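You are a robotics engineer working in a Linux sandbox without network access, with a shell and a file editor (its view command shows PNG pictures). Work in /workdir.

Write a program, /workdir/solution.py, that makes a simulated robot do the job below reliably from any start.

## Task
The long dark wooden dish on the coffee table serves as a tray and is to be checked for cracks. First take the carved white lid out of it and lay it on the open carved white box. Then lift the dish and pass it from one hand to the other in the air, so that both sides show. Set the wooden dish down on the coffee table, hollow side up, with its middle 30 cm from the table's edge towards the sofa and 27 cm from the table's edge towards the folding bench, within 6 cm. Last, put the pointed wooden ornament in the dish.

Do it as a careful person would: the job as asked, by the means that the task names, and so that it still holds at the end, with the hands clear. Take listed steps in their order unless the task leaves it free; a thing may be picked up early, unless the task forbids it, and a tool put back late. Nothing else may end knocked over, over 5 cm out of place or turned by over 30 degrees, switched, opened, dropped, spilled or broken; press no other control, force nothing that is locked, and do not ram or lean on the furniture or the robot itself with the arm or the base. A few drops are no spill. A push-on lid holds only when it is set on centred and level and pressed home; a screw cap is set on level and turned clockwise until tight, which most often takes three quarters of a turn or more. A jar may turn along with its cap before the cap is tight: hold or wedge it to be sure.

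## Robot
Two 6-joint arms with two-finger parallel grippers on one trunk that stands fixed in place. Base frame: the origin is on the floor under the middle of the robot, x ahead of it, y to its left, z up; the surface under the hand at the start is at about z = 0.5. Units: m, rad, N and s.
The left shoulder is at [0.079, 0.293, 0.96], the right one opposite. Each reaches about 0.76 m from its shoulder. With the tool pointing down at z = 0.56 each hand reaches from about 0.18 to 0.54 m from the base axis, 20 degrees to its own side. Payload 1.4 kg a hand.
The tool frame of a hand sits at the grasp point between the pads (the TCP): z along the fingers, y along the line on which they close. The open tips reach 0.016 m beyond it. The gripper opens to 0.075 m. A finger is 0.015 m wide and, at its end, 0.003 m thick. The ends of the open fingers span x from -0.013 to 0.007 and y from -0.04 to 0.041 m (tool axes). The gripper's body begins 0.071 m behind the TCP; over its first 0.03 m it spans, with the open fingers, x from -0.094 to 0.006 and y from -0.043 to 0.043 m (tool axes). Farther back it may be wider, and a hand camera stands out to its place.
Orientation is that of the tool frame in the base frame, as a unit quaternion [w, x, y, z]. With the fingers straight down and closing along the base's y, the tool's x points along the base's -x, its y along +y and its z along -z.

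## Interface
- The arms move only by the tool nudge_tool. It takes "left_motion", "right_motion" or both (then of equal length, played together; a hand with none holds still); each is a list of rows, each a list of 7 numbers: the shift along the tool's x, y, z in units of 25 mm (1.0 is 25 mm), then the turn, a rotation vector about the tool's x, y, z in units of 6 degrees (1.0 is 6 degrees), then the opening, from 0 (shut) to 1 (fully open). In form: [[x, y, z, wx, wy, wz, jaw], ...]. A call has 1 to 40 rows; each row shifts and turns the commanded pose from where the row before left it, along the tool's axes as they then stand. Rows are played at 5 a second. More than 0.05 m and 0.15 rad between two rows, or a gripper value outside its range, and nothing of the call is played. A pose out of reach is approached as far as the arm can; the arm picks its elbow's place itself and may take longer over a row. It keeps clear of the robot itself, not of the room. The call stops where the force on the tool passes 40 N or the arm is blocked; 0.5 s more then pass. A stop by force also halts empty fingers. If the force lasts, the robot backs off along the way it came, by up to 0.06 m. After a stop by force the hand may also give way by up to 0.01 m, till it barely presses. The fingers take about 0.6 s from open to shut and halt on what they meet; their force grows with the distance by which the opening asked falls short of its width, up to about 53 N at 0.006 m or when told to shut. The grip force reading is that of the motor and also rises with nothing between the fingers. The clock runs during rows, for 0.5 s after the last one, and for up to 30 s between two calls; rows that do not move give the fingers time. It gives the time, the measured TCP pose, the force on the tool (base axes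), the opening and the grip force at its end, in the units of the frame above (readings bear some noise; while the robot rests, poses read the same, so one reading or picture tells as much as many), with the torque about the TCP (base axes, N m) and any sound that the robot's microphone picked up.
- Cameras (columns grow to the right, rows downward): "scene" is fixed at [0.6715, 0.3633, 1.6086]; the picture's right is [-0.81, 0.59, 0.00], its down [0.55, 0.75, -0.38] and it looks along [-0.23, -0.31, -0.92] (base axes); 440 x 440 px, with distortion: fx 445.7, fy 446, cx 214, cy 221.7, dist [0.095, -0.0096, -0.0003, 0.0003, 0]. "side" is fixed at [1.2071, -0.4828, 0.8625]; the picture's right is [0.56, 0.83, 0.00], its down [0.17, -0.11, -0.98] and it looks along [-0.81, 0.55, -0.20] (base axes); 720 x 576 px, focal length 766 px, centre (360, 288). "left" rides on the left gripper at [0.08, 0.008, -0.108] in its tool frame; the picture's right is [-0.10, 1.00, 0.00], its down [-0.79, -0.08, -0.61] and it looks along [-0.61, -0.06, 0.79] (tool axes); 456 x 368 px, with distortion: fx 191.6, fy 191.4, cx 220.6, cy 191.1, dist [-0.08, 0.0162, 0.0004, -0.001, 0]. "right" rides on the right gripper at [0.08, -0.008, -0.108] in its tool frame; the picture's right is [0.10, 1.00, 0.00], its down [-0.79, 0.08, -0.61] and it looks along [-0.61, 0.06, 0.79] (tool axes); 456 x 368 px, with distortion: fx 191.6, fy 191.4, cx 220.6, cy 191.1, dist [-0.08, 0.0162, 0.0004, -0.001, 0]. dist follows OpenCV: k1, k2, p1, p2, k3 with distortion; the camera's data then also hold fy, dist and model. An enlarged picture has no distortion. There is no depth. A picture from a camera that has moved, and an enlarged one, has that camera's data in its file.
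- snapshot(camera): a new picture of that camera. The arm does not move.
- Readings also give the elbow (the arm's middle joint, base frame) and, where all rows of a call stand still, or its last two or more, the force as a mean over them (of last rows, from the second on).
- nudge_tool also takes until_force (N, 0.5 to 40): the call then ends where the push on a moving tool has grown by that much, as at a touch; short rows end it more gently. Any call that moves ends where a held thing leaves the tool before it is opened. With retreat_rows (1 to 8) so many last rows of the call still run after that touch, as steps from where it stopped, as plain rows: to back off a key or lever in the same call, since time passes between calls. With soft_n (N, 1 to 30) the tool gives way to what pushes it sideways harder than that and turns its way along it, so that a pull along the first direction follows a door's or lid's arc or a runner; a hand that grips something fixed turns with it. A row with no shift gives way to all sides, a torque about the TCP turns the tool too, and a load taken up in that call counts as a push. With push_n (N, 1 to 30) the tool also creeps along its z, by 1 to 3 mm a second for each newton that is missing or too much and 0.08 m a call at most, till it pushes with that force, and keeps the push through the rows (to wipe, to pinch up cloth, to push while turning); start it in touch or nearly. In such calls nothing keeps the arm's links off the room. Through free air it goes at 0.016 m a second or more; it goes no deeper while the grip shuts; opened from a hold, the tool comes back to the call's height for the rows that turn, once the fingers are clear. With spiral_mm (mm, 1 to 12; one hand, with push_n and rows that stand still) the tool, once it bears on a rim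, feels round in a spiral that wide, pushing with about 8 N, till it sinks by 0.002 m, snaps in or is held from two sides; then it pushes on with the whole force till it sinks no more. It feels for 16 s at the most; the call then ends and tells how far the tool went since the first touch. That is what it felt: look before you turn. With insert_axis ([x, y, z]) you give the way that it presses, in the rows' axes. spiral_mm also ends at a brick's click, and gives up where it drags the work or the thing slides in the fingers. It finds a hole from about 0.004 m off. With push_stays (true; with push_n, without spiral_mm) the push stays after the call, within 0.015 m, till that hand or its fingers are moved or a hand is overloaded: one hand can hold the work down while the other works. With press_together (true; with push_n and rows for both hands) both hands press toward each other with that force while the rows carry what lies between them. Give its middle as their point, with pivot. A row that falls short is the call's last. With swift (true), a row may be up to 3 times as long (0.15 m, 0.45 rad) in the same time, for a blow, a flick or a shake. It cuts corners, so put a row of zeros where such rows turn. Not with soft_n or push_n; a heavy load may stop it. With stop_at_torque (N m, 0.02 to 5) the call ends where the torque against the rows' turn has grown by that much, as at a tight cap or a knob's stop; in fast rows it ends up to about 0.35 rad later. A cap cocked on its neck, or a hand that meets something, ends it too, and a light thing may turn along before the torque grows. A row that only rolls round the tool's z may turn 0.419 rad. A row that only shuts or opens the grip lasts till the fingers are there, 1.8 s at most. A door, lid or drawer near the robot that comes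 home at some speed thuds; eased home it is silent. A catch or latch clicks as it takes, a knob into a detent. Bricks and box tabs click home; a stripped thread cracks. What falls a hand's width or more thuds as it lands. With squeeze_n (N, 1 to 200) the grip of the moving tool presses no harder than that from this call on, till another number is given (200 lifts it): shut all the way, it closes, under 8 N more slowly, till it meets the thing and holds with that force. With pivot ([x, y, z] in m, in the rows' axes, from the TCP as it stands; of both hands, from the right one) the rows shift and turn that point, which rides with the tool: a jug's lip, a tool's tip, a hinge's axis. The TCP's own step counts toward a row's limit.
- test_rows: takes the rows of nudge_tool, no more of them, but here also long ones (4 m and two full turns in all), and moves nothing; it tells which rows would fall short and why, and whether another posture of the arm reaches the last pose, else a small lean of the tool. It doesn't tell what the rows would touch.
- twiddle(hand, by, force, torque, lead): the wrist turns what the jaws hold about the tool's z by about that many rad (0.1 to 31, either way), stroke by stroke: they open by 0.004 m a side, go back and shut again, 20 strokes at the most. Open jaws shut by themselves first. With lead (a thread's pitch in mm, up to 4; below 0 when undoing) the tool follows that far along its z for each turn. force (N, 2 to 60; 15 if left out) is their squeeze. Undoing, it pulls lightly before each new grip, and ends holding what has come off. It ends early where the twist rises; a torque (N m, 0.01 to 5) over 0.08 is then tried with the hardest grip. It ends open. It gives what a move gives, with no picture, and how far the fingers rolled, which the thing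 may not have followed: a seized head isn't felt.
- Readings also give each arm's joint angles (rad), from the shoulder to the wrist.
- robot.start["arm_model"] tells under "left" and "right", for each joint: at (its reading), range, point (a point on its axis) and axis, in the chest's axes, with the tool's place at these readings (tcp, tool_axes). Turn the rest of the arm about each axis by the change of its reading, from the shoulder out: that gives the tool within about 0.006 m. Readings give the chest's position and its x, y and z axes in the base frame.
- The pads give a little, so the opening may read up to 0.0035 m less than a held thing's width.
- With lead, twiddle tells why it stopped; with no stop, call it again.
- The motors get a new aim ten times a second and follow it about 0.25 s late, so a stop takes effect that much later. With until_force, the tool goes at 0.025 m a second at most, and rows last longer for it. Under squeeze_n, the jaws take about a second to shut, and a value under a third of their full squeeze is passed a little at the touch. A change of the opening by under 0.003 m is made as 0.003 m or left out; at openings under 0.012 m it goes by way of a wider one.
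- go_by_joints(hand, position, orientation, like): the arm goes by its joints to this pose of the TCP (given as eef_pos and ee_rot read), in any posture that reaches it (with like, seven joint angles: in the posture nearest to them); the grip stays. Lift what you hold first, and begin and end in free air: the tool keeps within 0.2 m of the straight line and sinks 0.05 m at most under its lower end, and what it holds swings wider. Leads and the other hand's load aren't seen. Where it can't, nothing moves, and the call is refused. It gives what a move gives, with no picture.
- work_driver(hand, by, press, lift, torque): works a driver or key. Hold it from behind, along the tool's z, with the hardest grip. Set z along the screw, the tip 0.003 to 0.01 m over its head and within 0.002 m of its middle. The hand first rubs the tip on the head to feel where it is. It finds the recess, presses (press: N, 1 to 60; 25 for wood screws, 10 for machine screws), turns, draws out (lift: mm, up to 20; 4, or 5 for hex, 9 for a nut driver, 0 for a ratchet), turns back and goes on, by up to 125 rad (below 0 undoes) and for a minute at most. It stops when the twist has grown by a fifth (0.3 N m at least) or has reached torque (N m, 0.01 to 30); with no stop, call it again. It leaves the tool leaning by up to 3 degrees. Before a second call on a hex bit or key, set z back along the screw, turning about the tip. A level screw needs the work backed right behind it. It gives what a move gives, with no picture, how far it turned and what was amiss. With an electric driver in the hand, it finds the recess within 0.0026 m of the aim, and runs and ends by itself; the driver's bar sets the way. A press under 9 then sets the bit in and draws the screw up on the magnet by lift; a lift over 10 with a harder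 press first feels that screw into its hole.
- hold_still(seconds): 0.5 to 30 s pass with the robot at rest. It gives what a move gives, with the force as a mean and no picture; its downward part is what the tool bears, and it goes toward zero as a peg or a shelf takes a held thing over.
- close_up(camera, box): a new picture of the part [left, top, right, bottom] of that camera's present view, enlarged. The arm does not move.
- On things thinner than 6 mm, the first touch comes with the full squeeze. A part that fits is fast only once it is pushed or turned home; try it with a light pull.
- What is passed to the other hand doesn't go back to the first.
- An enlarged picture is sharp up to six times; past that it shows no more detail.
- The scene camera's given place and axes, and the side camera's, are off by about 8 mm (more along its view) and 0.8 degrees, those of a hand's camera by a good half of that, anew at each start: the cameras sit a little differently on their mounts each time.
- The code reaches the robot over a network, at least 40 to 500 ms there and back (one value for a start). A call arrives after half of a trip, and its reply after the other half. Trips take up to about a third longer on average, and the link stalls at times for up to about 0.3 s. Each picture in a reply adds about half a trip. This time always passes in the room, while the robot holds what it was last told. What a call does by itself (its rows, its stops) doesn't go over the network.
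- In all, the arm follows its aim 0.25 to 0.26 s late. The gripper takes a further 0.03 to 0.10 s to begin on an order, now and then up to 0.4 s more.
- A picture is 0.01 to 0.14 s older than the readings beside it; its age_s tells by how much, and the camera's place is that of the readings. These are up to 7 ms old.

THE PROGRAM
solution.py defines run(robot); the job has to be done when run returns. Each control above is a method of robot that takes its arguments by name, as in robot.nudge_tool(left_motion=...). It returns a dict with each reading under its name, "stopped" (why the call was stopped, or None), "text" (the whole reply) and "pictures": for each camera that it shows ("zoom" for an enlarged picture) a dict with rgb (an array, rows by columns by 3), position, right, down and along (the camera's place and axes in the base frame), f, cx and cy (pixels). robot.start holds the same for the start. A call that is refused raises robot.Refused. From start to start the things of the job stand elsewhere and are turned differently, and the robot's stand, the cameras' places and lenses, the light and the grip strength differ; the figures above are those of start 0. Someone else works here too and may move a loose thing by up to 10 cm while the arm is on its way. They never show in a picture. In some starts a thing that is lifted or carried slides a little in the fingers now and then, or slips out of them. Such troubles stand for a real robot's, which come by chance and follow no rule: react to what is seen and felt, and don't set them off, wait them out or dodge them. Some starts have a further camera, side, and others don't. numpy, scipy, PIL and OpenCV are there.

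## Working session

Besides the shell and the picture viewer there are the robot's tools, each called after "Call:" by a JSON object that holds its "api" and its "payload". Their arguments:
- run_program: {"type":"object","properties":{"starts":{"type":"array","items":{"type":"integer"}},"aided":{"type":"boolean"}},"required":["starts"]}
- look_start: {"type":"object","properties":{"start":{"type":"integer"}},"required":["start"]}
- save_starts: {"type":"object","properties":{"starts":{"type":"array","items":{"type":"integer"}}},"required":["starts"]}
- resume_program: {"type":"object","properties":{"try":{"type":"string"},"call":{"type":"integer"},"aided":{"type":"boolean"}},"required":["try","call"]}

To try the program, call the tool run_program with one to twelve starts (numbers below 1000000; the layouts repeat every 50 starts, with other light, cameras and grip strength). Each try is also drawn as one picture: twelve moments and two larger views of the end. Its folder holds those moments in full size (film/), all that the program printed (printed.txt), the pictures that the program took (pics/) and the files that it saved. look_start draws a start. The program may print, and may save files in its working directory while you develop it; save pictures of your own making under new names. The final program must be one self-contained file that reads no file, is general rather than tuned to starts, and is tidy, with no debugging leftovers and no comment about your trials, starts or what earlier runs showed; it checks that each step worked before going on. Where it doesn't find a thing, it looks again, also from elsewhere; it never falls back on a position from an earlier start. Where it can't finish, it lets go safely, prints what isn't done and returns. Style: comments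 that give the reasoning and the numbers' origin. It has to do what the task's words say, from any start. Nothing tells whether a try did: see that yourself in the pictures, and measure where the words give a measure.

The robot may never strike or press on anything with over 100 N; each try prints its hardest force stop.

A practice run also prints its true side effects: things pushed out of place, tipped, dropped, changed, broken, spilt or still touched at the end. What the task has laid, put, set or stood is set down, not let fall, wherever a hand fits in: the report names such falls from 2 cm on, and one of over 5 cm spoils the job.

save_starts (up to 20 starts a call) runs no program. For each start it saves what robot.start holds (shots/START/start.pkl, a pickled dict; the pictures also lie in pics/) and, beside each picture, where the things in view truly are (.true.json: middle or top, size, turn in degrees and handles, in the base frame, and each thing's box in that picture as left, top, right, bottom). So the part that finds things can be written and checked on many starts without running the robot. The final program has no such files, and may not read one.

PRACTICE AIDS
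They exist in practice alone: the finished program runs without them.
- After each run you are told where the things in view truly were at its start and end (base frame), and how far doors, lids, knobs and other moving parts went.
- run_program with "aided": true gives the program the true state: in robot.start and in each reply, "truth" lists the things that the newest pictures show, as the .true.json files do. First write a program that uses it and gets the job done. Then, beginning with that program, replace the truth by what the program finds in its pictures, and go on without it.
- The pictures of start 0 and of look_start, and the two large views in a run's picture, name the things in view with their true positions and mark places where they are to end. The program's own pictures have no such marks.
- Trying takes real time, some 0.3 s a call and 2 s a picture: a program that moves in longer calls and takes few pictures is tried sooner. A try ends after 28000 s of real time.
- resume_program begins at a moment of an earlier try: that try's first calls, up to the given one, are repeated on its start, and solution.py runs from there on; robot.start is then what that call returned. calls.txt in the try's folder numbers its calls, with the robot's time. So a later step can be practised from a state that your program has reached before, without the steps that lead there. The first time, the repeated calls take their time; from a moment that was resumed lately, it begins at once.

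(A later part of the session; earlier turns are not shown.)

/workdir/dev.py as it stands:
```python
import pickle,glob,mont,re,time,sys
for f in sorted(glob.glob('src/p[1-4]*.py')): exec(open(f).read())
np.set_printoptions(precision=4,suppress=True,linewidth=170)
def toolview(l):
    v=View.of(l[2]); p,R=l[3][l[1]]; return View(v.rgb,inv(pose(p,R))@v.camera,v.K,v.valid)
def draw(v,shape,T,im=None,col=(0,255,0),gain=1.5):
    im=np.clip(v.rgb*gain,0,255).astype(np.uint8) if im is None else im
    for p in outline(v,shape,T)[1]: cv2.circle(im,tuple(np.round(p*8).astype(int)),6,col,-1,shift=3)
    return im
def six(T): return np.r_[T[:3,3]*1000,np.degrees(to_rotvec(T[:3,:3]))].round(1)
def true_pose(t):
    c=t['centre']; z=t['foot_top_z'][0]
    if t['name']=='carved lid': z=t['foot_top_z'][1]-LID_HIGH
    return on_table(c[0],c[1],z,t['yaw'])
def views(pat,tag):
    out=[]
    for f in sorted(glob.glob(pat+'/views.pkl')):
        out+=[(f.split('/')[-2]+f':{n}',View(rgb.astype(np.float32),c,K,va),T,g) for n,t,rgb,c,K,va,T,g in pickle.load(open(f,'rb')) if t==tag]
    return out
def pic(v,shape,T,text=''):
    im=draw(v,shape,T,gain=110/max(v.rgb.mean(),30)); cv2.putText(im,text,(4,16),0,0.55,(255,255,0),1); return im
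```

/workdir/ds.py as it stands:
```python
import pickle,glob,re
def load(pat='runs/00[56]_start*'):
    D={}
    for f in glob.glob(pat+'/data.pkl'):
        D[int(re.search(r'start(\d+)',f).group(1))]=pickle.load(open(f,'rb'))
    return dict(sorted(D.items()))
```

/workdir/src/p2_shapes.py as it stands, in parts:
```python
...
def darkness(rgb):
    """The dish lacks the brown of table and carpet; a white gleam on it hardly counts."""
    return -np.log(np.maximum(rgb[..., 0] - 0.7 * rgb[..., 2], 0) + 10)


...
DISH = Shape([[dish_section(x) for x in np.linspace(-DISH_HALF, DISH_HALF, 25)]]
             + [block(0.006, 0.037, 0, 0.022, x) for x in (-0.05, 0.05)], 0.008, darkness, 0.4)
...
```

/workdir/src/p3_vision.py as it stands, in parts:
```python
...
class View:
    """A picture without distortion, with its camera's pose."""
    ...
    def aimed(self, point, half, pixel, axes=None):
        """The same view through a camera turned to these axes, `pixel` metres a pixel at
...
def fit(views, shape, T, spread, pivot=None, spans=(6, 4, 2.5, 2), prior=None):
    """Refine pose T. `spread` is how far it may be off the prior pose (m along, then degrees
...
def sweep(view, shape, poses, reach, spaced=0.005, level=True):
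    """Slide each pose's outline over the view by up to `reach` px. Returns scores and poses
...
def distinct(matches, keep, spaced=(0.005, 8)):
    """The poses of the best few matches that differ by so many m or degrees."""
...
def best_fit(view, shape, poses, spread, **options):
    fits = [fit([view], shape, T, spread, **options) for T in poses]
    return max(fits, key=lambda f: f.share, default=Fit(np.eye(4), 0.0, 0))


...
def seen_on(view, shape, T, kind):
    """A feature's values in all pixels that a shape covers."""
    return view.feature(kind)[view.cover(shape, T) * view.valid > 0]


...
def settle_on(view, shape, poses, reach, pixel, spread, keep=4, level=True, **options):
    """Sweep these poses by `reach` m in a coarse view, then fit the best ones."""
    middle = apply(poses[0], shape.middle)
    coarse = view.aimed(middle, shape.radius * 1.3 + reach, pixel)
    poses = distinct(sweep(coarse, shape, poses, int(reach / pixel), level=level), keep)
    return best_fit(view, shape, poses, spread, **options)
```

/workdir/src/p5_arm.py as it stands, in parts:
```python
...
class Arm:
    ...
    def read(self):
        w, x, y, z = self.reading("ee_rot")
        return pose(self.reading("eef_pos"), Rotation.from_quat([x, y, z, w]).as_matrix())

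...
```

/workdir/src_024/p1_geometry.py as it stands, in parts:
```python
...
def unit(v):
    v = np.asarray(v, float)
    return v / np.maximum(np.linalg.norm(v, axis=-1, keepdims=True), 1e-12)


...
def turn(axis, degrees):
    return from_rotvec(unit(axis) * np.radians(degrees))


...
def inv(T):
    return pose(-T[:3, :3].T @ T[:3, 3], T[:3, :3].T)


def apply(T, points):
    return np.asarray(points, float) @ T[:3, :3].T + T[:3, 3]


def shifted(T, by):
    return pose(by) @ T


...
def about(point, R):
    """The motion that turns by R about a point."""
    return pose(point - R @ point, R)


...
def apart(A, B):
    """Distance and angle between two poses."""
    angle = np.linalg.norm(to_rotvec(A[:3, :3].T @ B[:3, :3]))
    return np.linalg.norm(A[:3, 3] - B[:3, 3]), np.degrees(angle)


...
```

View /workdir/v/a.png

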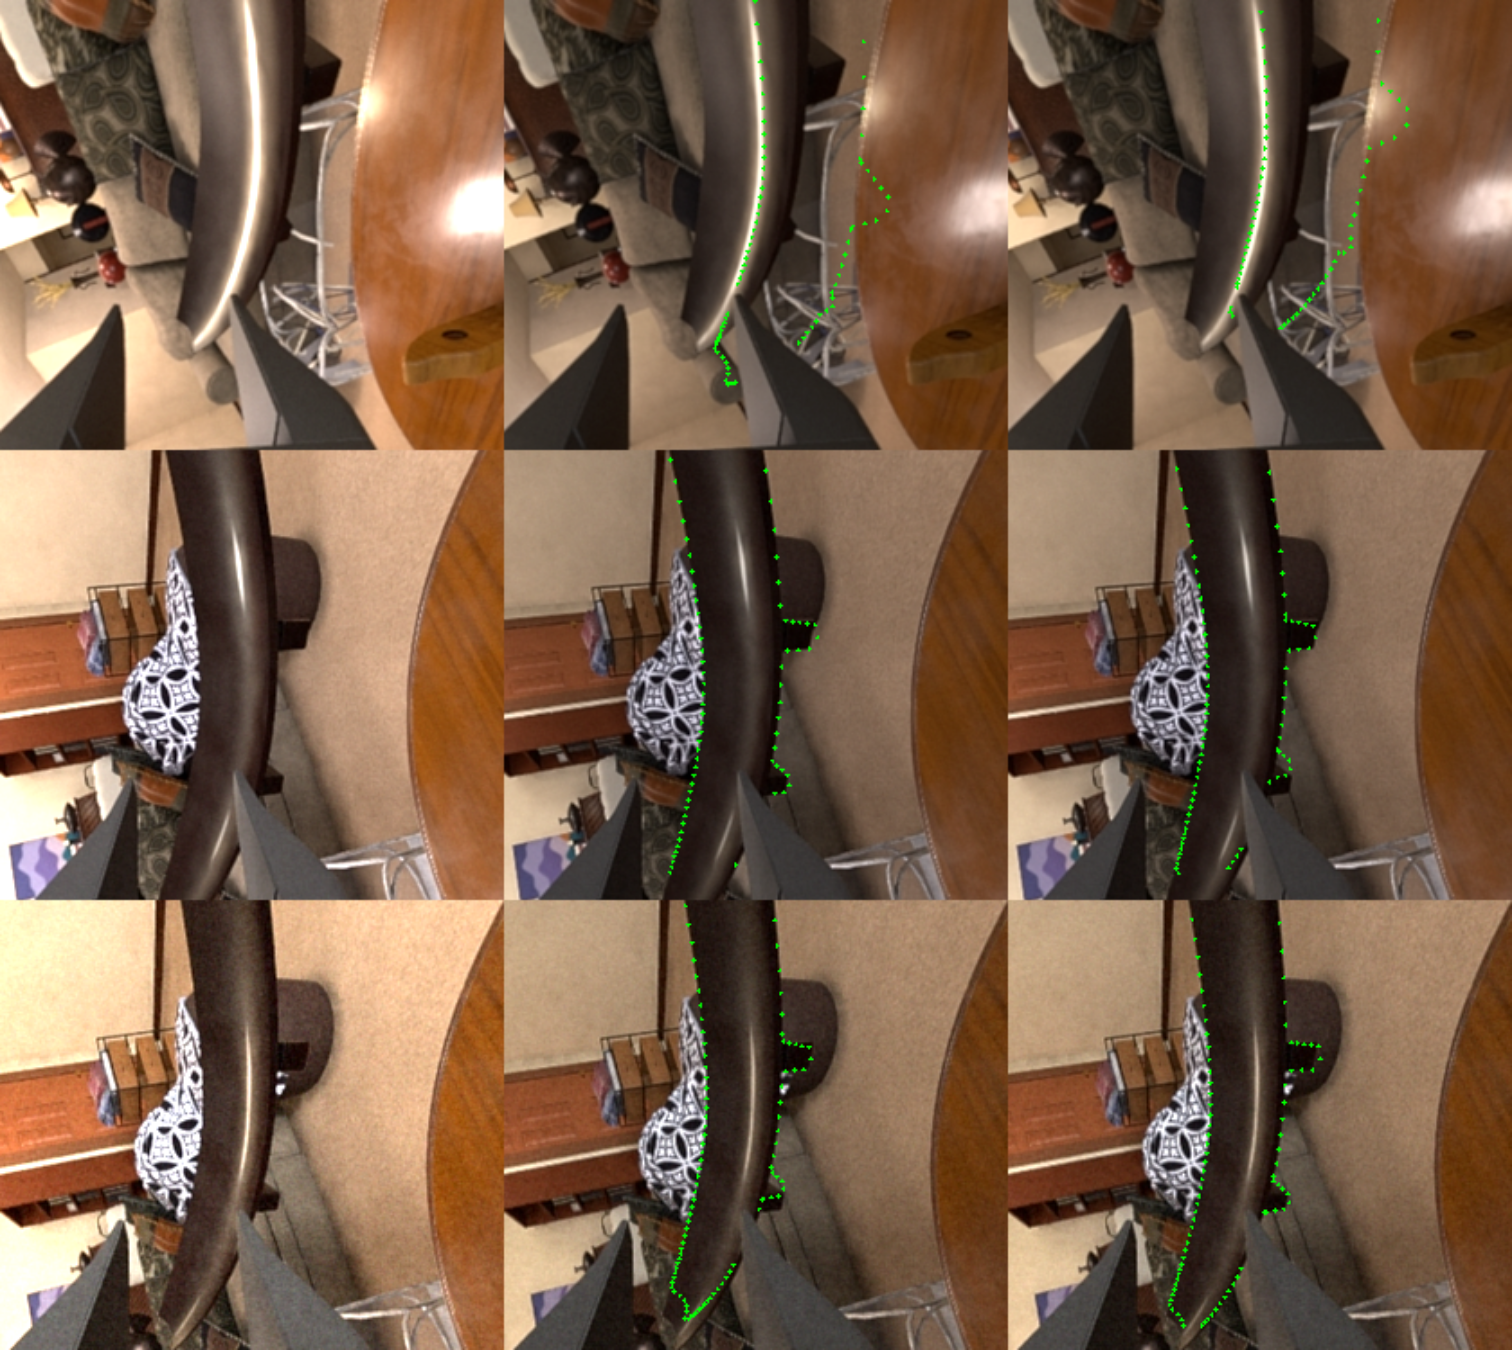

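```bash
cd /workdir; cat > t27.py <<'E'
# dish looks with variants
exec(open('dev.py').read())
from multiprocessing import Pool
cv2.setNumThreads(1)
shape=DISH; S=[]
which=int(sys.argv[1])
for d in sorted(glob.glob('runs/018_*')+glob.glob('runs/024_*')+glob.glob('runs/027_*')):
    vs=views(d,'dish'); P=[(a,b) for a,b in zip(vs,vs[1:]) if int(b[0].split(':')[1])-int(a[0].split(':')[1])==2]
    P=[p for p in P if (p[0][3][2,3]>.6)==bool(which)]
    if P: S.append(P[0])
def dark_open(k):
    def f(rgb): return darkness(cv2.morphologyEx(rgb,cv2.MORPH_OPEN,cv2.getStructuringElement(cv2.MORPH_ELLIPSE,(k,k))))
    return f
def sight(v,guess,reach,slack,mode):
    spaced,k=mode
    middle=apply(guess,shape.middle); towards=unit(middle-v.eye)
    if k: v=View(cv2.morphologyEx(v.rgb,cv2.MORPH_OPEN,cv2.getStructuringElement(cv2.MORPH_ELLIPSE,(k,k))),v.camera,v.K,v.valid)
    poses=[shifted(about(middle,turn(Z,a))@guess,towards*d) for a in (-slack,0,slack) for d in np.linspace(-.6,.6,5)*reach]
    pixel=shape.radius/100
    coarse=v.aimed(middle,shape.radius*1.3+reach,pixel)
    sp=max(.005,spaced*reach)
    poses=distinct(sweep(coarse,shape,poses,int(reach/pixel),sp,level=False),10,(sp,8))
    return best_fit(v,shape,poses,(reach/3,)*3+(slack/2,)*3,prior=guess,pivot=apply(v.camera,(0,0,.134)))
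SH=eval(sys.argv[2])
def one(x):
    (ta,va,Ta,ga),(tb,vb,Tb,gb)=x; out=[]; corr=ga@inv(Ta)
    for m in SH:
        f=sight(va,ga,.045,5,m); g=sight(vb,corr@f.T,.015,2,m); P=apply(inv(ga),apply(va.camera,(0,0,.134)))
        out.append((f.share,g.share,*(apply(inv(corr@f.T)@g.T,P)-P)*1000,*(apply(inv(ga)@f.T,P)-P)*1000))
    return out
with Pool(2) as p: R=np.array(p.map(one,S))
for k in range(len(SH)): print(SH[k],'share min',R[:,k,:2].min(0).round(2),'med',np.median(R[:,k,:2],0).round(2),'2nd-1st rms',np.sqrt((R[:,k,2:5]**2).mean(0)).round(1),'max',np.abs(R[:,k,2:5]).max(0).round(),'1st-guess rms',np.sqrt((R[:,k,5:]**2).mean(0)).round(1))
for x,r in zip(S,R):
    if np.abs(r[:,5:]-r[0,5:]).max()>5 or r[:,0].min()<.45: print(x[0][0].ljust(15),*[f"{q[0]:.2f} {q[1]:.2f} {q[5:].round()}".ljust(28) for q in r])
E
time python t27.py 1 "((0,0),(.33,0),(.5,0),(0,15),(.33,15))"; python t27.py 0 "((0,0),(.33,0),(.5,0),(0,15),(.33,15))"
```

```text
(0, 0) share min [0.38 0.14] med [0.63 0.6 ] 2nd-1st rms [3.7 2.9 2.4] max [11.  6.  7.] 1st-guess rms [15.1 14.  16.6]
(0.33, 0) share min [0.38 0.13] med [0.63 0.6 ] 2nd-1st rms [3.6 3.2 2.1] max [11.  7.  5.] 1st-guess rms [15.3 12.4 17.4]
(0.5, 0) share min [0.4  0.14] med [0.63 0.61] 2nd-1st rms [3.9 3.  1.9] max [11.  6.  4.] 1st-guess rms [15.  13.8 16.8]
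(0, 15) share min [0.1  0.02] med [0.39 0.32] 2nd-1st rms [5.1 4.5 4.5] max [13. 10. 15.] 1st-guess rms [13.6 15.  17.8]
(0.33, 15) share min [0.13 0.03] med [0.39 0.35] 2nd-1st rms [4.5 4.9 4.3] max [ 9. 10. 15.] 1st-guess rms [14.4 14.2 18.6]
018_start1:54   0.63 0.52 [-13.   8.  18.]   0.63 0.52 [-13.   8.  18.]   0.63 0.52 [-13.   8.  18.]   0.38 0.25 [-14.   7.  17.]   0.38 0.25 [-14.   7.  17.]  
018_start20:56  0.68 0.58 [ 1. -5.  9.]      0.68 0.58 [ 1. -5.  9.]      0.68 0.58 [ 1. -5.  9.]      0.43 0.25 [ 1. -5.  9.]      0.43 0.25 [ 1. -5.  9.]     
018_start4:57   0.63 0.48 [ 4. -8. -3.]      0.63 0.48 [ 4. -8. -3.]      0.63 0.48 [ 4. -8. -3.]      0.10 0.19 [  2.  30. -36.]   0.13 0.18 [ 16.  25. -31.]  
024_start12:56  0.60 0.55 [ -1. -15.   4.]   0.60 0.55 [ -1. -15.   4.]   0.60 0.55 [ -1. -15.   4.]   0.39 0.02 [  9.  16. -37.]   0.39 0.03 [  7.  17. -36.]  
024_start2:58   0.66 0.69 [-5. -1.  8.]      0.66 0.69 [-5. -1.  8.]      0.66 0.68 [-5. -1.  8.]      0.44 0.46 [-4. -1.  8.]      0.44 0.46 [-4. -1.  8.]     
024_start27:63  0.70 0.77 [-20. -23.  14.]   0.80 0.77 [-18. -15.  25.]   0.80 0.78 [-17. -20.  19.]   0.51 0.48 [-19. -21.  18.]   0.51 0.48 [-16. -20.  19.]  
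024_start5:55   0.66 0.56 [-7.  1. 18.]      0.66 0.56 [-7.  1. 18.]      0.66 0.56 [-7.  1. 18.]      0.46 0.07 [ 25.  13. -18.]   0.46 0.06 [ 25.  12. -18.]  
024_start6:54   0.57 0.63 [-13. -11.  -0.]   0.57 0.63 [-13. -11.  -0.]   0.57 0.63 [-13. -11.   0.]   0.34 0.36 [-10. -12.  -0.]   0.34 0.36 [-10. -12.  -0.]  
024_start7:54   0.61 0.62 [-17.   4.  25.]   0.61 0.62 [-17.   4.  25.]   0.61 0.61 [-17.   4.  25.]   0.33 0.26 [-12.  12.  22.]   0.32 0.26 [-12.  13.  22.]  
024_start8:61   0.65 0.51 [-2. -6. -6.]      0.65 0.51 [-2. -6. -6.]      0.65 0.51 [-2. -6. -6.]      0.39 0.26 [-2. -6. -5.]      0.39 0.26 [-2. -6. -5.]     
024_start9:58   0.62 0.65 [ 17. -20.  33.]   0.62 0.66 [ 18. -20.  33.]   0.62 0.66 [ 18. -20.  33.]   0.33 0.26 [ 13. -29.  28.]   0.33 0.26 [ 13. -29.  28.]  
027_start14:55  0.58 0.49 [ 6. 11. 17.]      0.58 0.49 [ 6. 11. 17.]      0.58 0.50 [ 6. 11. 17.]      0.36 0.31 [ 5. 12. 17.]      0.36 0.31 [ 5. 12. 17.]     
027_start25:57  0.62 0.58 [-22.  -5.   8.]   0.62 0.58 [-22.  -5.   8.]   0.62 0.58 [-22.  -5.   8.]   0.41 0.32 [-22.  -7.   7.]   0.41 0.32 [-22.  -7.   7.]  
027_start27:56  0.50 0.55 [ -1. -28.  -0.]   0.59 0.51 [-13. -10.  16.]   0.50 0.55 [ -1. -28.  -0.]   0.19 0.40 [-7.  1. 13.]      0.19 0.40 [-7.  1. 13.]     
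027_start29:56  0.74 0.68 [-23.   5.  35.]   0.74 0.68 [-23.   6.  35.]   0.74 0.68 [-23.   6.  35.]   0.17 0.20 [ 10. -14.  -5.]   0.34 0.37 [-23.   4.  35.]  
027_start3:59   0.72 0.65 [ -2. -21.  20.]   0.72 0.65 [ -2. -21.  20.]   0.72 0.65 [ -2. -21.  20.]   0.45 0.36 [ -1. -21.  20.]   0.45 0.36 [ -1. -21.  20.]  
027_start30:58  0.61 0.59 [-14.  -8.   3.]   0.61 0.59 [-14.  -7.   3.]   0.61 0.59 [-14.  -8.   3.]   0.35 0.31 [-12.  -8.   3.]   0.35 0.31 [-12.  -8.   3.]  
027_start33:54  0.70 0.76 [-10. -21. -14.]   0.70 0.76 [-10. -21. -14.]   0.70 0.76 [-10. -21. -14.]   0.45 0.40 [ -9. -22. -14.]   0.45 0.40 [ -9. -22. -14.]  
027_start34:59  0.38 0.14 [34. 19. -8.]      0.38 0.13 [34. 19. -8.]      0.40 0.14 [ 35.  19. -10.]   0.32 0.38 [-17.  -7.   3.]   0.32 0.38 [-17.  -7.   3.]  
027_start7:55   0.61 0.67 [19. -3. 21.]      0.61 0.67 [19. -3. 21.]      0.61 0.67 [19. -3. 21.]      0.36 0.27 [16. -3. 22.]      0.36 0.27 [16. -3. 22.]     
(0, 0) share min [0.47 0.33] med [0.72 0.51] 2nd-1st rms [3.1 1.8 2. ] max [9. 5. 4.] 1st-guess rms [11.7  8.9  6.9]
(0.33, 0) share min [0.47 0.33] med [0.72 0.51] 2nd-1st rms [3.1 1.7 2.1] max [9. 5. 4.] 1st-guess rms [11.5  8.8  6.9]
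(0.5, 0) share min [0.47 0.33] med [0.72 0.51] 2nd-1st rms [3.  1.8 2.1] max [9. 5. 4.] 1st-guess rms [11.5  8.8  6.9]
(0, 15) share min [0.24 0.23] med [0.48 0.32] 2nd-1st rms [2.4 1.7 2.1] max [5. 4. 6.] 1st-guess rms [11.9  9.8  7.1]
(0.33, 15) share min [0.24 0.23] med [0.48 0.32] 2nd-1st rms [2.3 1.7 2.1] max [5. 4. 5.] 1st-guess rms [12.1  9.8  7. ]
018_start0:45   0.69 0.48 [-18. -10.  -3.]   0.69 0.48 [-18. -11.  -3.]   0.69 0.48 [-18. -11.  -3.]   0.40 0.36 [-18.  -7.  -1.]   0.40 0.36 [-18.  -7.  -1.]  
018_start36:46  0.52 0.42 [-4.  7. -4.]      0.52 0.42 [-4.  7. -4.]      0.52 0.41 [-4.  7. -4.]      0.31 0.28 [-5.  9. -3.]      0.31 0.28 [-5.  9. -2.]     
018_start4:44   0.73 0.45 [-24. -15.  -8.]   0.73 0.45 [-19. -10. -10.]   0.73 0.45 [-19. -11. -10.]   0.59 0.33 [-22. -13.  -8.]   0.59 0.33 [-25. -14.  -6.]  
024_start11:41  0.51 0.37 [ 9. -4. -6.]      0.51 0.37 [ 9. -4. -6.]      0.51 0.37 [ 9. -4. -6.]      0.24 0.25 [ 7. -1. -2.]      0.24 0.25 [ 7. -1. -2.]     
024_start12:42  0.64 0.43 [-6.  5. -9.]      0.65 0.43 [-6.  5. -9.]      0.64 0.43 [-6.  5. -9.]      0.33 0.31 [ -5.   2. -10.]   0.33 0.31 [ -5.   2. -10.]  
024_start25:47  0.48 0.33 [-12.  -9.  -8.]   0.48 0.33 [-12.  -9.  -8.]   0.48 0.33 [-12.  -9.  -8.]   0.28 0.24 [-11. -10.  -9.]   0.27 0.24 [-12.  -9.  -8.]  
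024_start5:41   0.64 0.58 [  7. -10.  -1.]   0.64 0.58 [  7. -10.  -1.]   0.64 0.58 [  7. -10.  -1.]   0.33 0.46 [ 5. -8.  3.]      0.33 0.46 [ 5. -8.  3.]     
024_start8:48   0.73 0.53 [14. -3.  4.]      0.73 0.53 [14. -3.  4.]      0.73 0.53 [14. -3.  4.]      0.33 0.36 [15. -4.  4.]      0.33 0.36 [15. -4.  4.]     
024_start9:44   0.72 0.56 [-13.  13.   7.]   0.72 0.56 [-13.  13.   7.]   0.73 0.56 [-13.  13.   7.]   0.45 0.45 [-14.  16.   6.]   0.45 0.45 [-14.  15.   6.]  
027_start19:48  0.64 0.54 [  1. -16.   2.]   0.64 0.54 [  1. -16.   2.]   0.64 0.54 [  1. -16.   2.]   0.35 0.42 [ -0. -15.   5.]   0.35 0.42 [ -0. -15.   5.]  
027_start25:44  0.47 0.33 [-12.  -8.  -8.]   0.47 0.33 [-12.  -8.  -8.]   0.47 0.33 [-12.  -8.  -8.]   0.28 0.23 [-11. -10.  -9.]   0.28 0.24 [-11. -10.  -8.]  
027_start3:45   0.54 0.45 [-6. -7.  5.]      0.54 0.45 [-6. -7.  5.]      0.54 0.46 [-6. -7.  5.]      0.35 0.30 [-6. -8.  6.]      0.35 0.30 [-6. -8.  6.]     
027_start30:45  0.87 0.56 [-13.  -1.   0.]   0.87 0.56 [-13.  -0.   0.]   0.87 0.56 [-13.   0.   0.]   0.60 0.35 [-18.  -3.   2.]   0.60 0.35 [-18.  -3.   2.]  
027_start34:45  0.47 0.38 [ -9. -12.   1.]   0.47 0.38 [ -9. -12.   1.]   0.47 0.38 [ -9. -12.   2.]   0.30 0.25 [ -7. -17.  -0.]   0.30 0.25 [ -8. -17.  -0.]  
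real	0m26.651s
user	0m50.159s
sys	0m0.490s
```

```bash
cd /workdir; cat > t28.py <<'E'
# candidates of the first handover look: share against what lies inside
exec(open('dev.py').read())
from multiprocessing import Pool
cv2.setNumThreads(1)
shape=DISH; S=[]
for d in sorted(glob.glob('runs/018_*')+glob.glob('runs/024_*')+glob.glob('runs/027_*')):
    vs=views(d,'dish'); P=[(a,b) for a,b in zip(vs,vs[1:]) if int(b[0].split(':')[1])-int(a[0].split(':')[1])==2]
    P=[p for p in P if p[0][3][2,3]>.6]
    if P: S.append(P[0][0])
def one(x):
    t,v,T0,guess=x; reach=.045; slack=5
    middle=apply(guess,shape.middle); towards=unit(middle-v.eye)
    poses=[shifted(about(middle,turn(Z,a))@guess,towards*d) for a in (-slack,0,slack) for d in np.linspace(-.6,.6,5)*reach]
    pixel=shape.radius/100
    coarse=v.aimed(middle,shape.radius*1.3+reach,pixel)
    sp=.015
    poses=distinct(sweep(coarse,shape,poses,int(reach/pixel),sp,level=False),14,(sp,8))
    P=apply(inv(guess),apply(v.camera,(0,0,.134)))
    fits=[fit([v],shape,T,(reach/3,)*3+(slack/2,)*3,prior=guess,pivot=apply(v.camera,(0,0,.134))) for T in poses]
    return t,[(k,f.share,np.mean(seen_on(v,shape,f.T,darkness)),*(apply(inv(guess)@f.T,P)-P)*1000) for k,f in enumerate(fits)]
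with Pool(2) as p: R=p.map(one,S)
for t,r in R:
    r=np.array(r); b=r[np.argmax(r[:,1])]; o=r[np.abs(r[:,3:]-b[3:]).max(1)>20]
    w=o[np.argmax(o[:,1])] if len(o) else b*0
    c=r[np.argmax(r[:,1]+r[:,2]*.5)]
    print(t.ljust(15),'best',b.round(2)[:3],b[3:].round(),'other',w.round(2)[:3],w[3:].round(),'CHANGED' if np.abs(c[3:]-b[3:]).max()>5 else '')
    if '34' in t[:12]: print(r.round(2))
E
python t28.py
```

```text
018_start0:59   best [ 5.    0.78 -3.34] [  8. -22. -20.] other [10.    0.46 -3.44] [  4.   8. -10.] 
018_start1:54   best [ 1.    0.63 -3.64] [-13.   8.  18.] other [ 9.    0.34 -3.68] [-27. -13.   1.] 
018_start20:56  best [11.    0.68 -3.26] [ 1. -5.  9.] other [ 0.  0. -0.] [ 0. -0.  0.] 
018_start36:60  best [ 0.    0.73 -3.46] [-20.  14.  16.] other [ 4.    0.46 -3.5 ] [28. 14.  4.] 
018_start4:57   best [ 0.    0.63 -3.4 ] [ 4. -8. -3.] other [ 1.    0.23 -3.4 ] [ 38.  34. -12.] 
024_start11:56  best [ 6.    0.85 -3.26] [-21.  14.  24.] other [ 9.    0.55 -3.28] [ 3. -2. 12.] 
024_start12:56  best [ 0.    0.6  -3.42] [ -1. -15.   4.] other [ 1.    0.37 -3.7 ] [  7.  14. -40.] 
024_start2:58   best [ 6.    0.66 -3.39] [-5. -1.  8.] other [11.    0.09 -3.95] [ -2.  12. -23.] 
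024_start25:62  best [ 6.    0.84 -3.26] [-24.  -7.   3.] other [13.    0.41 -3.32] [-23.  18.  14.] 
024_start27:63  best [ 4.    0.8  -3.25] [-18. -15.  25.] other [ 3.    0.35 -3.39] [-19.  26.  41.] 
024_start5:55   best [ 5.    0.66 -3.48] [-7.  1. 18.] other [ 6.    0.44 -3.71] [ 22.   7. -21.] 
024_start6:54   best [ 5.    0.57 -3.51] [-13. -11.  -0.] other [ 4.    0.28 -3.54] [-34.  -3.  15.] 
024_start7:54   best [11.    0.61 -3.52] [-17.   4.  25.] other [ 7.    0.35 -3.56] [-44.  21.  40.] 
024_start8:61   best [ 9.    0.65 -3.07] [-2. -6. -6.] other [ 5.    0.49 -3.11] [-8. 20.  3.] 
024_start9:58   best [ 7.    0.62 -3.26] [ 18. -20.  33.] other [ 0.    0.42 -3.26] [-4.  2. 11.] 
027_start14:55  best [ 0.    0.58 -3.38] [ 6. 11. 17.] other [12.    0.38 -3.43] [ 18. -21.  45.] 
027_start19:61  best [11.    0.63 -3.36] [ -4. -10. -15.] other [ 4.    0.53 -3.38] [ 18.  -7. -13.] 
027_start25:57  best [ 6.    0.62 -3.45] [-22.  -5.   8.] other [12.    0.28 -3.5 ] [11. 16. 13.] 
027_start27:56  best [ 7.    0.59 -3.36] [-13. -10.  16.] other [13.    0.47 -3.39] [-40.  14.  39.] 
027_start29:56  best [ 6.    0.74 -3.48] [-23.   6.  35.] other [ 3.    0.56 -3.49] [ 4. -8. 25.] 
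027_start3:59   best [ 0.    0.72 -3.51] [ -2. -21.  20.] other [ 7.    0.46 -3.82] [-19.  21. -17.] 
027_start30:58  best [ 8.    0.61 -3.42] [-14.  -7.   3.] other [13.    0.12 -4.  ] [ -7.  26. -26.] 
027_start33:54  best [ 3.    0.7  -3.29] [-10. -21. -14.] other [ 5.    0.36 -3.41] [-3. 11. -8.] 
027_start34:59  best [ 8.    0.4  -3.76] [ 35.  19. -10.] other [ 1.    0.36 -3.69] [ 30.  -8. -18.] 
[[  0.     0.37  -3.75  34.04  19.03  -8.11]
 [  1.     0.36  -3.69  29.71  -8.13 -18.46]
 [  2.     0.33  -3.73  22.9  -12.39 -27.61]
 [  3.     0.37  -3.75  34.24  19.15  -8.13]
 [  4.     0.37  -3.75  34.24  19.16  -8.13]
 [  5.     0.36  -3.7   23.88 -10.28 -18.12]
 [  6.     0.34  -3.73  23.13 -12.78 -27.57]
 [  7.     0.24  -3.89  -3.82  -0.83 -37.66]
 [  8.     0.4   -3.76  34.69  18.85  -9.8 ]
 [  9.     0.38  -3.75  34.23  19.17  -8.16]
 [ 10.     0.33  -3.75  27.26   5.16 -19.99]
 [ 11.     0.36  -3.75  37.13  17.81  -9.81]
 [ 12.     0.36  -3.77  33.25  19.55 -10.5 ]
 [ 13.     0.37  -3.75  34.03  19.05  -8.17]]
027_start7:55   best [ 0.    0.61 -3.49] [19. -3. 21.] other [10.    0.35 -3.53] [ 41. -17.  36.] 
```

```bash
cd /workdir; python - <<'E'
s=open('t27.py').read()
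s=s.replace("    spaced,k=mode\n","    spaced,c,step=mode; k=0; shape.feature=FE[c]; shape.step=step\n")
s=s.replace("SH=eval(sys.argv[2])","SH=eval(sys.argv[2])\nFE={m[1]:(lambda rgb,c=m[1]: -np.log(np.maximum(rgb[...,0]-c*rgb[...,2],0)+10)) for m in SH}")
open('t27.py','w').write(s)
E
python t27.py 1 "((.33,.7,.4),(.33,.5,.4),(.33,.3,.4),(.33,0,.4),(.33,.3,.3))"; python t27.py 0 "((.33,.7,.4),(.33,.5,.4),(.33,.3,.4),(.33,0,.4),(.33,.3,.3))"
```

```text
(0.33, 0.7, 0.4) share min [0.38 0.13] med [0.63 0.6 ] 2nd-1st rms [3.6 3.2 2.1] max [11.  7.  5.] 1st-guess rms [15.3 12.4 17.4]
(0.33, 0.5, 0.4) share min [0.56 0.56] med [0.73 0.62] 2nd-1st rms [3.8 3.5 2.2] max [11.  9.  5.] 1st-guess rms [14.3 12.  17.4]
(0.33, 0.3, 0.4) share min [0.59 0.57] med [0.77 0.63] 2nd-1st rms [3.8 3.5 2.2] max [11.  9.  5.] 1st-guess rms [14.6 12.  17.6]
(0.33, 0, 0.4) share min [0.6  0.58] med [0.79 0.65] 2nd-1st rms [3.8 3.8 2.5] max [11.  9.  6.] 1st-guess rms [14.7 11.9 17.5]
(0.33, 0.3, 0.3) share min [0.62 0.58] med [0.8  0.67] 2nd-1st rms [3.9 3.7 2.2] max [11.  9.  5.] 1st-guess rms [14.7 11.9 17.6]
027_start27:56  0.59 0.51 [-13. -10.  16.]   0.68 0.59 [-14. -10.  17.]   0.75 0.61 [-16.  -9.  17.]   0.79 0.63 [-18.  -9.  17.]   0.80 0.64 [-17.  -9.  17.]  
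027_start34:59  0.38 0.13 [34. 19. -8.]      0.56 0.59 [-17.  -8.   3.]   0.59 0.61 [-17.  -8.   3.]   0.60 0.63 [-17.  -8.   3.]   0.62 0.64 [-17.  -7.   3.]  
(0.33, 0.7, 0.4) share min [0.47 0.33] med [0.72 0.51] 2nd-1st rms [3.1 1.7 2.1] max [9. 5. 4.] 1st-guess rms [11.5  8.8  6.9]
(0.33, 0.5, 0.4) share min [0.5  0.37] med [0.69 0.54] 2nd-1st rms [3.6 2.5 2. ] max [9. 7. 4.] 1st-guess rms [11.5  8.5  6.8]
(0.33, 0.3, 0.4) share min [0.51 0.4 ] med [0.68 0.54] 2nd-1st rms [4.  2.5 1.9] max [10.  6.  4.] 1st-guess rms [11.3  8.1  6.8]
(0.33, 0, 0.4) share min [0.52 0.41] med [0.68 0.57] 2nd-1st rms [4.8 2.3 1.9] max [10.  5.  4.] 1st-guess rms [11.2  8.   6.8]
(0.33, 0.3, 0.3) share min [0.56 0.44] med [0.73 0.61] 2nd-1st rms [4.8 2.8 1.9] max [10.  8.  4.] 1st-guess rms [11.1  8.2  6.9]
018_start20:42  0.82 0.56 [-17.  -9. -15.]   0.83 0.59 [-17.  -9. -15.]   0.83 0.61 [-12.  -5. -16.]   0.83 0.63 [-12.  -4. -15.]   0.88 0.68 [-13.  -5. -15.]  
024_start27:47  0.79 0.57 [-7. -2. -6.]      0.80 0.64 [-7. -2. -5.]      0.79 0.68 [-7. -2. -5.]      0.79 0.71 [-0.  2. -4.]      0.85 0.75 [-0.  2. -4.]     
027_start14:42  0.78 0.55 [ 5. 10.  1.]      0.82 0.63 [-1.  6.  3.]      0.83 0.68 [-1.  6.  3.]      0.84 0.72 [-2.  6.  3.]      0.88 0.75 [-1.  6.  3.]     
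027_start27:42  0.76 0.54 [-7. -3. -6.]      0.77 0.59 [-7. -3. -5.]      0.78 0.65 [-7. -2. -5.]      0.78 0.67 [ 1.  2. -4.]      0.84 0.71 [ 1.  2. -4.]     
```

```bash
cd /workdir; cat t25.py; cat > t29.py <<'E'
# scene-camera dish fits with other darkness mixes
exec(open('dev.py').read())
exec(open('src/p6_room.py').read())
import ds,truth
from multiprocessing import Pool
cv2.setNumThreads(1)
S=[]
for d in sorted(glob.glob('runs/018_*')+glob.glob('runs/024_*')+glob.glob('runs/027_*')):
    S+=views(d,'helddish')[:3]
CS=(.7,.5)
FE={c:(lambda rgb,c=c: -np.log(np.maximum(rgb[...,0]-c*rgb[...,2],0)+10)) for c in CS}
def one(x):
    t,v,T0,guess=x; out=[]
    for c in CS:
        DISH.feature=FE[c]; pad=guess[:3,3]
        poses=[about(pad,turn(Z,a))@guess for a in range(-24,25,3)]
        f=settle_on(v,DISH,poses,.035,.0025,(.02,.02,.004,1.5,1.5,15),keep=6,prior=guess,pivot=pad)
        out.append((f.share,*apart(f.T,T0)))
    return out
with Pool(2) as p: R=np.array(p.map(one,S))
for k in range(2): print(CS[k],np.percentile(R[:,k,0],(0,10,50)).round(2),R[:,k,1].max(),R[:,k,2].max())
print(np.abs(R[:,0,1:]-R[:,1,1:]).max(0))
E
python t29.py
```

```text
# offline: Room.search on the recorded scene pictures of each survey of a run
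import pickle,sys,time,glob
src=''.join(open(f).read() for f in sorted(glob.glob('src/p*.py')))
exec(src); exec(open('z_debug.py').read().split('class Recorder')[0]); DBG['dir']='v'
OUT=[]
def say(*a): OUT.append(' '.join(map(str,a)))
def show(*a): pass
class FakeLink:
    def __init__(s,L): s.pics=[(k.get('box'),list(r['pictures'].values())[0]) for n,k,r in L]
    def picture(s,cam,box=None):
        if box is None: return View.of([p for b,p in s.pics if b is None][-1])
        b,p=min([(b,p) for b,p in s.pics if b is not None],key=lambda bp:np.abs(np.subtract(bp[0],box)).sum())
        return View.of(p)
def surveys(d):
    L=pickle.load(open(d+'/rec.pkl','rb'))[1:]; out=[]; cur=[]
    for l in L+[('x',{},{})]:
        if l[1].get('camera')=='scene' and (cur or l[0]=='snapshot'): cur.append(l)
        elif cur: out.append(cur); cur=[]
    return out
def one(d):
    S=surveys(d); cam=FixedCamera(FakeLink(S[0])); room=Room(); room.table=cam.find_table(); res=[]
    for s in (S[0],S[-1]):
        cam.link=FakeLink(s); OUT.clear(); room.search(cam.look,list(SHAPES))
        T=room.things.get('ornament')
        res.append(f"{(T[:3,3]*1000).round()} {heading(T):.0f} lean {lean(T):.0f} "+' '.join(o.split()[-1] for o in OUT if o.startswith('  ornament')))
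    return d[5:]+' '+' | '.join(res)
if __name__=='__main__':
    from multiprocessing import Pool
    cv2.setNumThreads(1)
    with Pool(2) as p: print('\n'.join(p.map(one,sorted(sum((glob.glob(a) for a in sys.argv[1:]),[])))))
0.7 [0.14 0.37 0.78] 0.14549218162459543 24.215958450931645
0.5 [0.17 0.4  0.74] 0.09608092834702094 22.318657415705484
[0.1359 5.8267]
```

```bash
cd /workdir; for d in runs/018_* runs/024_* runs/027_*; do echo -n "${d:5} "; sed -n '/STEP pass/,/STEP put/p' $d/dbg.txt | grep " holds" | sed 's/.*\] //' | awk '{printf "%s ", $1}'; echo; done; sed -n '/STEP/,$p' runs/027_start30/dbg.txt | grep -v "   settle\|   lower\|plan score\|   offset\|^\[[0-9]*\]   " | cut -c1-180
```

```text
018_start0 0.27 0.37 0.72 0.56 0.56 
018_start1 0.52 0.29 0.65 0.70 0.71 
018_start20 0.48 0.45 0.55 0.45 0.43 
018_start3 
018_start36 0.61 0.72 0.38 0.60 0.72 
018_start4 0.37 0.15 0.51 0.55 0.60 
024_start11 0.79 0.89 0.89 0.66 0.73 
024_start12 0.86 0.82 0.86 0.88 0.94 
024_start2 0.80 0.92 0.90 0.92 0.94 
024_start25 0.82 0.90 0.79 0.83 0.68 
024_start27 0.84 0.76 0.86 0.83 0.70 0.84 0.82 0.70 0.85 0.82 0.73 0.83 0.82 0.68 0.85 0.77 0.73 0.86 0.75 0.72 0.87 0.76 0.72 0.84 0.72 0.74 0.86 0.81 0.84 0.84 0.83 0.85 
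024_start5 0.79 0.90 0.85 0.86 0.89 
024_start6 0.82 0.93 0.92 0.83 0.92 
024_start7 0.81 0.90 0.87 0.82 0.93 
024_start8 0.78 0.88 0.82 0.84 0.93 
024_start9 0.70 0.61 0.71 0.73 0.76 
027_start14 0.81 0.84 0.86 0.90 0.95 
027_start19 0.88 0.91 0.88 0.87 
027_start25 0.83 0.85 0.77 0.94 0.94 
027_start27 0.80 0.80 0.88 0.86 0.87 
027_start29 0.78 0.86 0.76 0.84 0.93 
027_start3 0.63 0.91 0.93 0.84 
027_start30 0.83 0.92 0.88 0.94 0.94 
027_start33 0.88 0.89 0.82 0.91 0.91 
027_start34 0.68 0.88 
027_start7 0.86 0.88 0.85 0.76 0.88 
[10] STEP lay_lid
[11] right travel False 0 0
[13] right sees lid [ 0.9 -2.5  2.8] [ 3.9 23.3  2.3] 0.94 200
[13] lid tilt 21
[15] right sees lid [ 0.1 -0.4  0. ] [-0.6  1.4  0.2] 0.85 200
[19] at lid [-1.1  2.7 -0.5 -0.5 -0.1 -0.2]
[20] gap 0.0671 57.1
[22] right holds [ 0.8  0.4  0.8  0.2  1.4 -0.3] 0.78 176 0.0671
[22] right travel True 0.13 0.08
[26] right sees box [ 0.9  0.  -0.5] [-1.2  6.7  2.5] 0.75 208
[28] right holds [-0.  -0.  -0.1 -0.1  0.1  0. ] 0.89 177 0.0671
[33] at seat [ 1.  -0.2  5.8 -0.1  0.1 -0. ]
[36] right travel False 0.08 0
[42] room candle [409. -96. 500.] -2 | dish [ 546. -193.  500.] 60 | box [444.  32. 529.] 11 | ornament [625. 191. 499.] 106 | lid [444.  29. 556.] 11 | 
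[42] STEP pass_dish
[42] dish plan [-190.2    5.    67.2   85.9   85.9   56.8] meet [ 580. -120.  730.   40.] second [-5.  46.1] place [487.5 306.3] 40 8
[43] right travel False 0 0
[45] right sees dish [-1.7 -4.8 -0.8] [ 12.3 -19.3   5.2] 0.87 120
[47] right sees dish [0.1 0.3 0.9] [-4.2 -2.6  1.5] 0.56 121
[50] gap 0.0094 56.7
[52] right holds [-3.4  6.9 -0.2 -3.8 -2.3  4.5] 0.83 120 0.0094
[52] right travel True 0 0
[54] right holds [-1.4 -2.5 -1.8 -0.3 -1.2  3.6] 0.92 120 0.0086
[56] left travel False 0 0
[58] left sees dish [ 1.2 -1.9 -1.5] [ -4.3 -14.3   3.6] 0.61 83
[60] left sees dish [0.8 0.3 0.1] [0.4 1.9 0.1] 0.59 88
[63] gap 0.0083 57.2
[66] right travel False 0.08 0
[69] left holds [ 3.9 -0.9 -5.1  7.2 -1.   1. ] 0.88 120 0.0083
[69] show [437.5 256.3 700.    0.    0.   20. ] 110
[69] left travel True 0 0
[73] left holds [ 7.6 -2.1  5.3  2.9 -0.2  0.4] 0.94 122 0.0083
[73] left travel True 0 0
[75] left holds [-0.5  3.2 -1.6  0.   0.4  1.8] 0.94 122 0.0083
[93] left travel False 0.04 0
[99] room candle [409. -96. 500.] -2 | box [444.  32. 529.] 11 | ornament [625. 191. 499.] 106 | lid [444.  29. 556.] 11 | dish [483. 302. 500.] 40 | 
[99] STEP put_ornament
[99] ornament plan left tilt 58 (0.055, 0.069)
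[100] left travel False 0 0.04
[103] left sees ornament [-1.  -1.3  3. ] [ 13.8 -14.1   4.5] 0.83 109
[103] left sees ornament [-3.9 -2.8 -2.9] [ 19.5 -20.9   2.4] 0.53 120
[105] left sees ornament [ 0.   0.2 -0.3] [-2.2  5.9  1. ] 0.85 93
[108] gap 0.0629 56.4
[109] STOPPED stopped in row 5 (left hand): the held thing left the tool; the commanded pose is now the measured one
[109] SETBACK the left arm was stopped: stopped in row 5 (left hand): the held thing left the tool; the commanded pose is now the measured one
[111] left travel False 0 0
[116] room candle [409. -95. 500.] -1 | box [444.  32. 529.] 11 | lid [444.  29. 556.] 11 | dish [483. 302. 500.] 40 | ornament [616. 183. 499.] 115 | 
[116] STEP put_ornament
[116] ornament plan left tilt 63 (0.025, 0.035)
[117] left travel False 0 0
[119] left sees ornament [-1.2  0.3 -0.2] [  4.9 -24.4   2.7] 0.74 109
[119] left sees ornament [-1.9  0.1 -1. ] [ 12.5 -41.7   3.4] 0.80 94
[121] left sees ornament [-0.1 -0.7 -0.1] [-3.9  2.6  4.2] 0.69 109
[124] gap 0.0296 57.2
[126] left holds [ 4.9 -3.5 -4.9 -0.5  3.   0. ] 0.66 64 0.0296
[126] left travel True 0.04 0.04
[130] left sees dish [2.  1.8 1.5] [  3.4  13.  -12.4] 0.60 47
[131] left holds [-3.7 -3.3  2.3  3.9 -4.5  0.6] 0.79 77 0.0294
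[139] left travel False 0.08 0
[145] room candle [409. -95. 500.] -1 | box [444.  32. 529.] 11 | lid [444.  29. 556.] 11 | dish [483. 302. 500.] 40 | ornament [482. 305. 528.] 127 | 
[145] end time [228.5]
```

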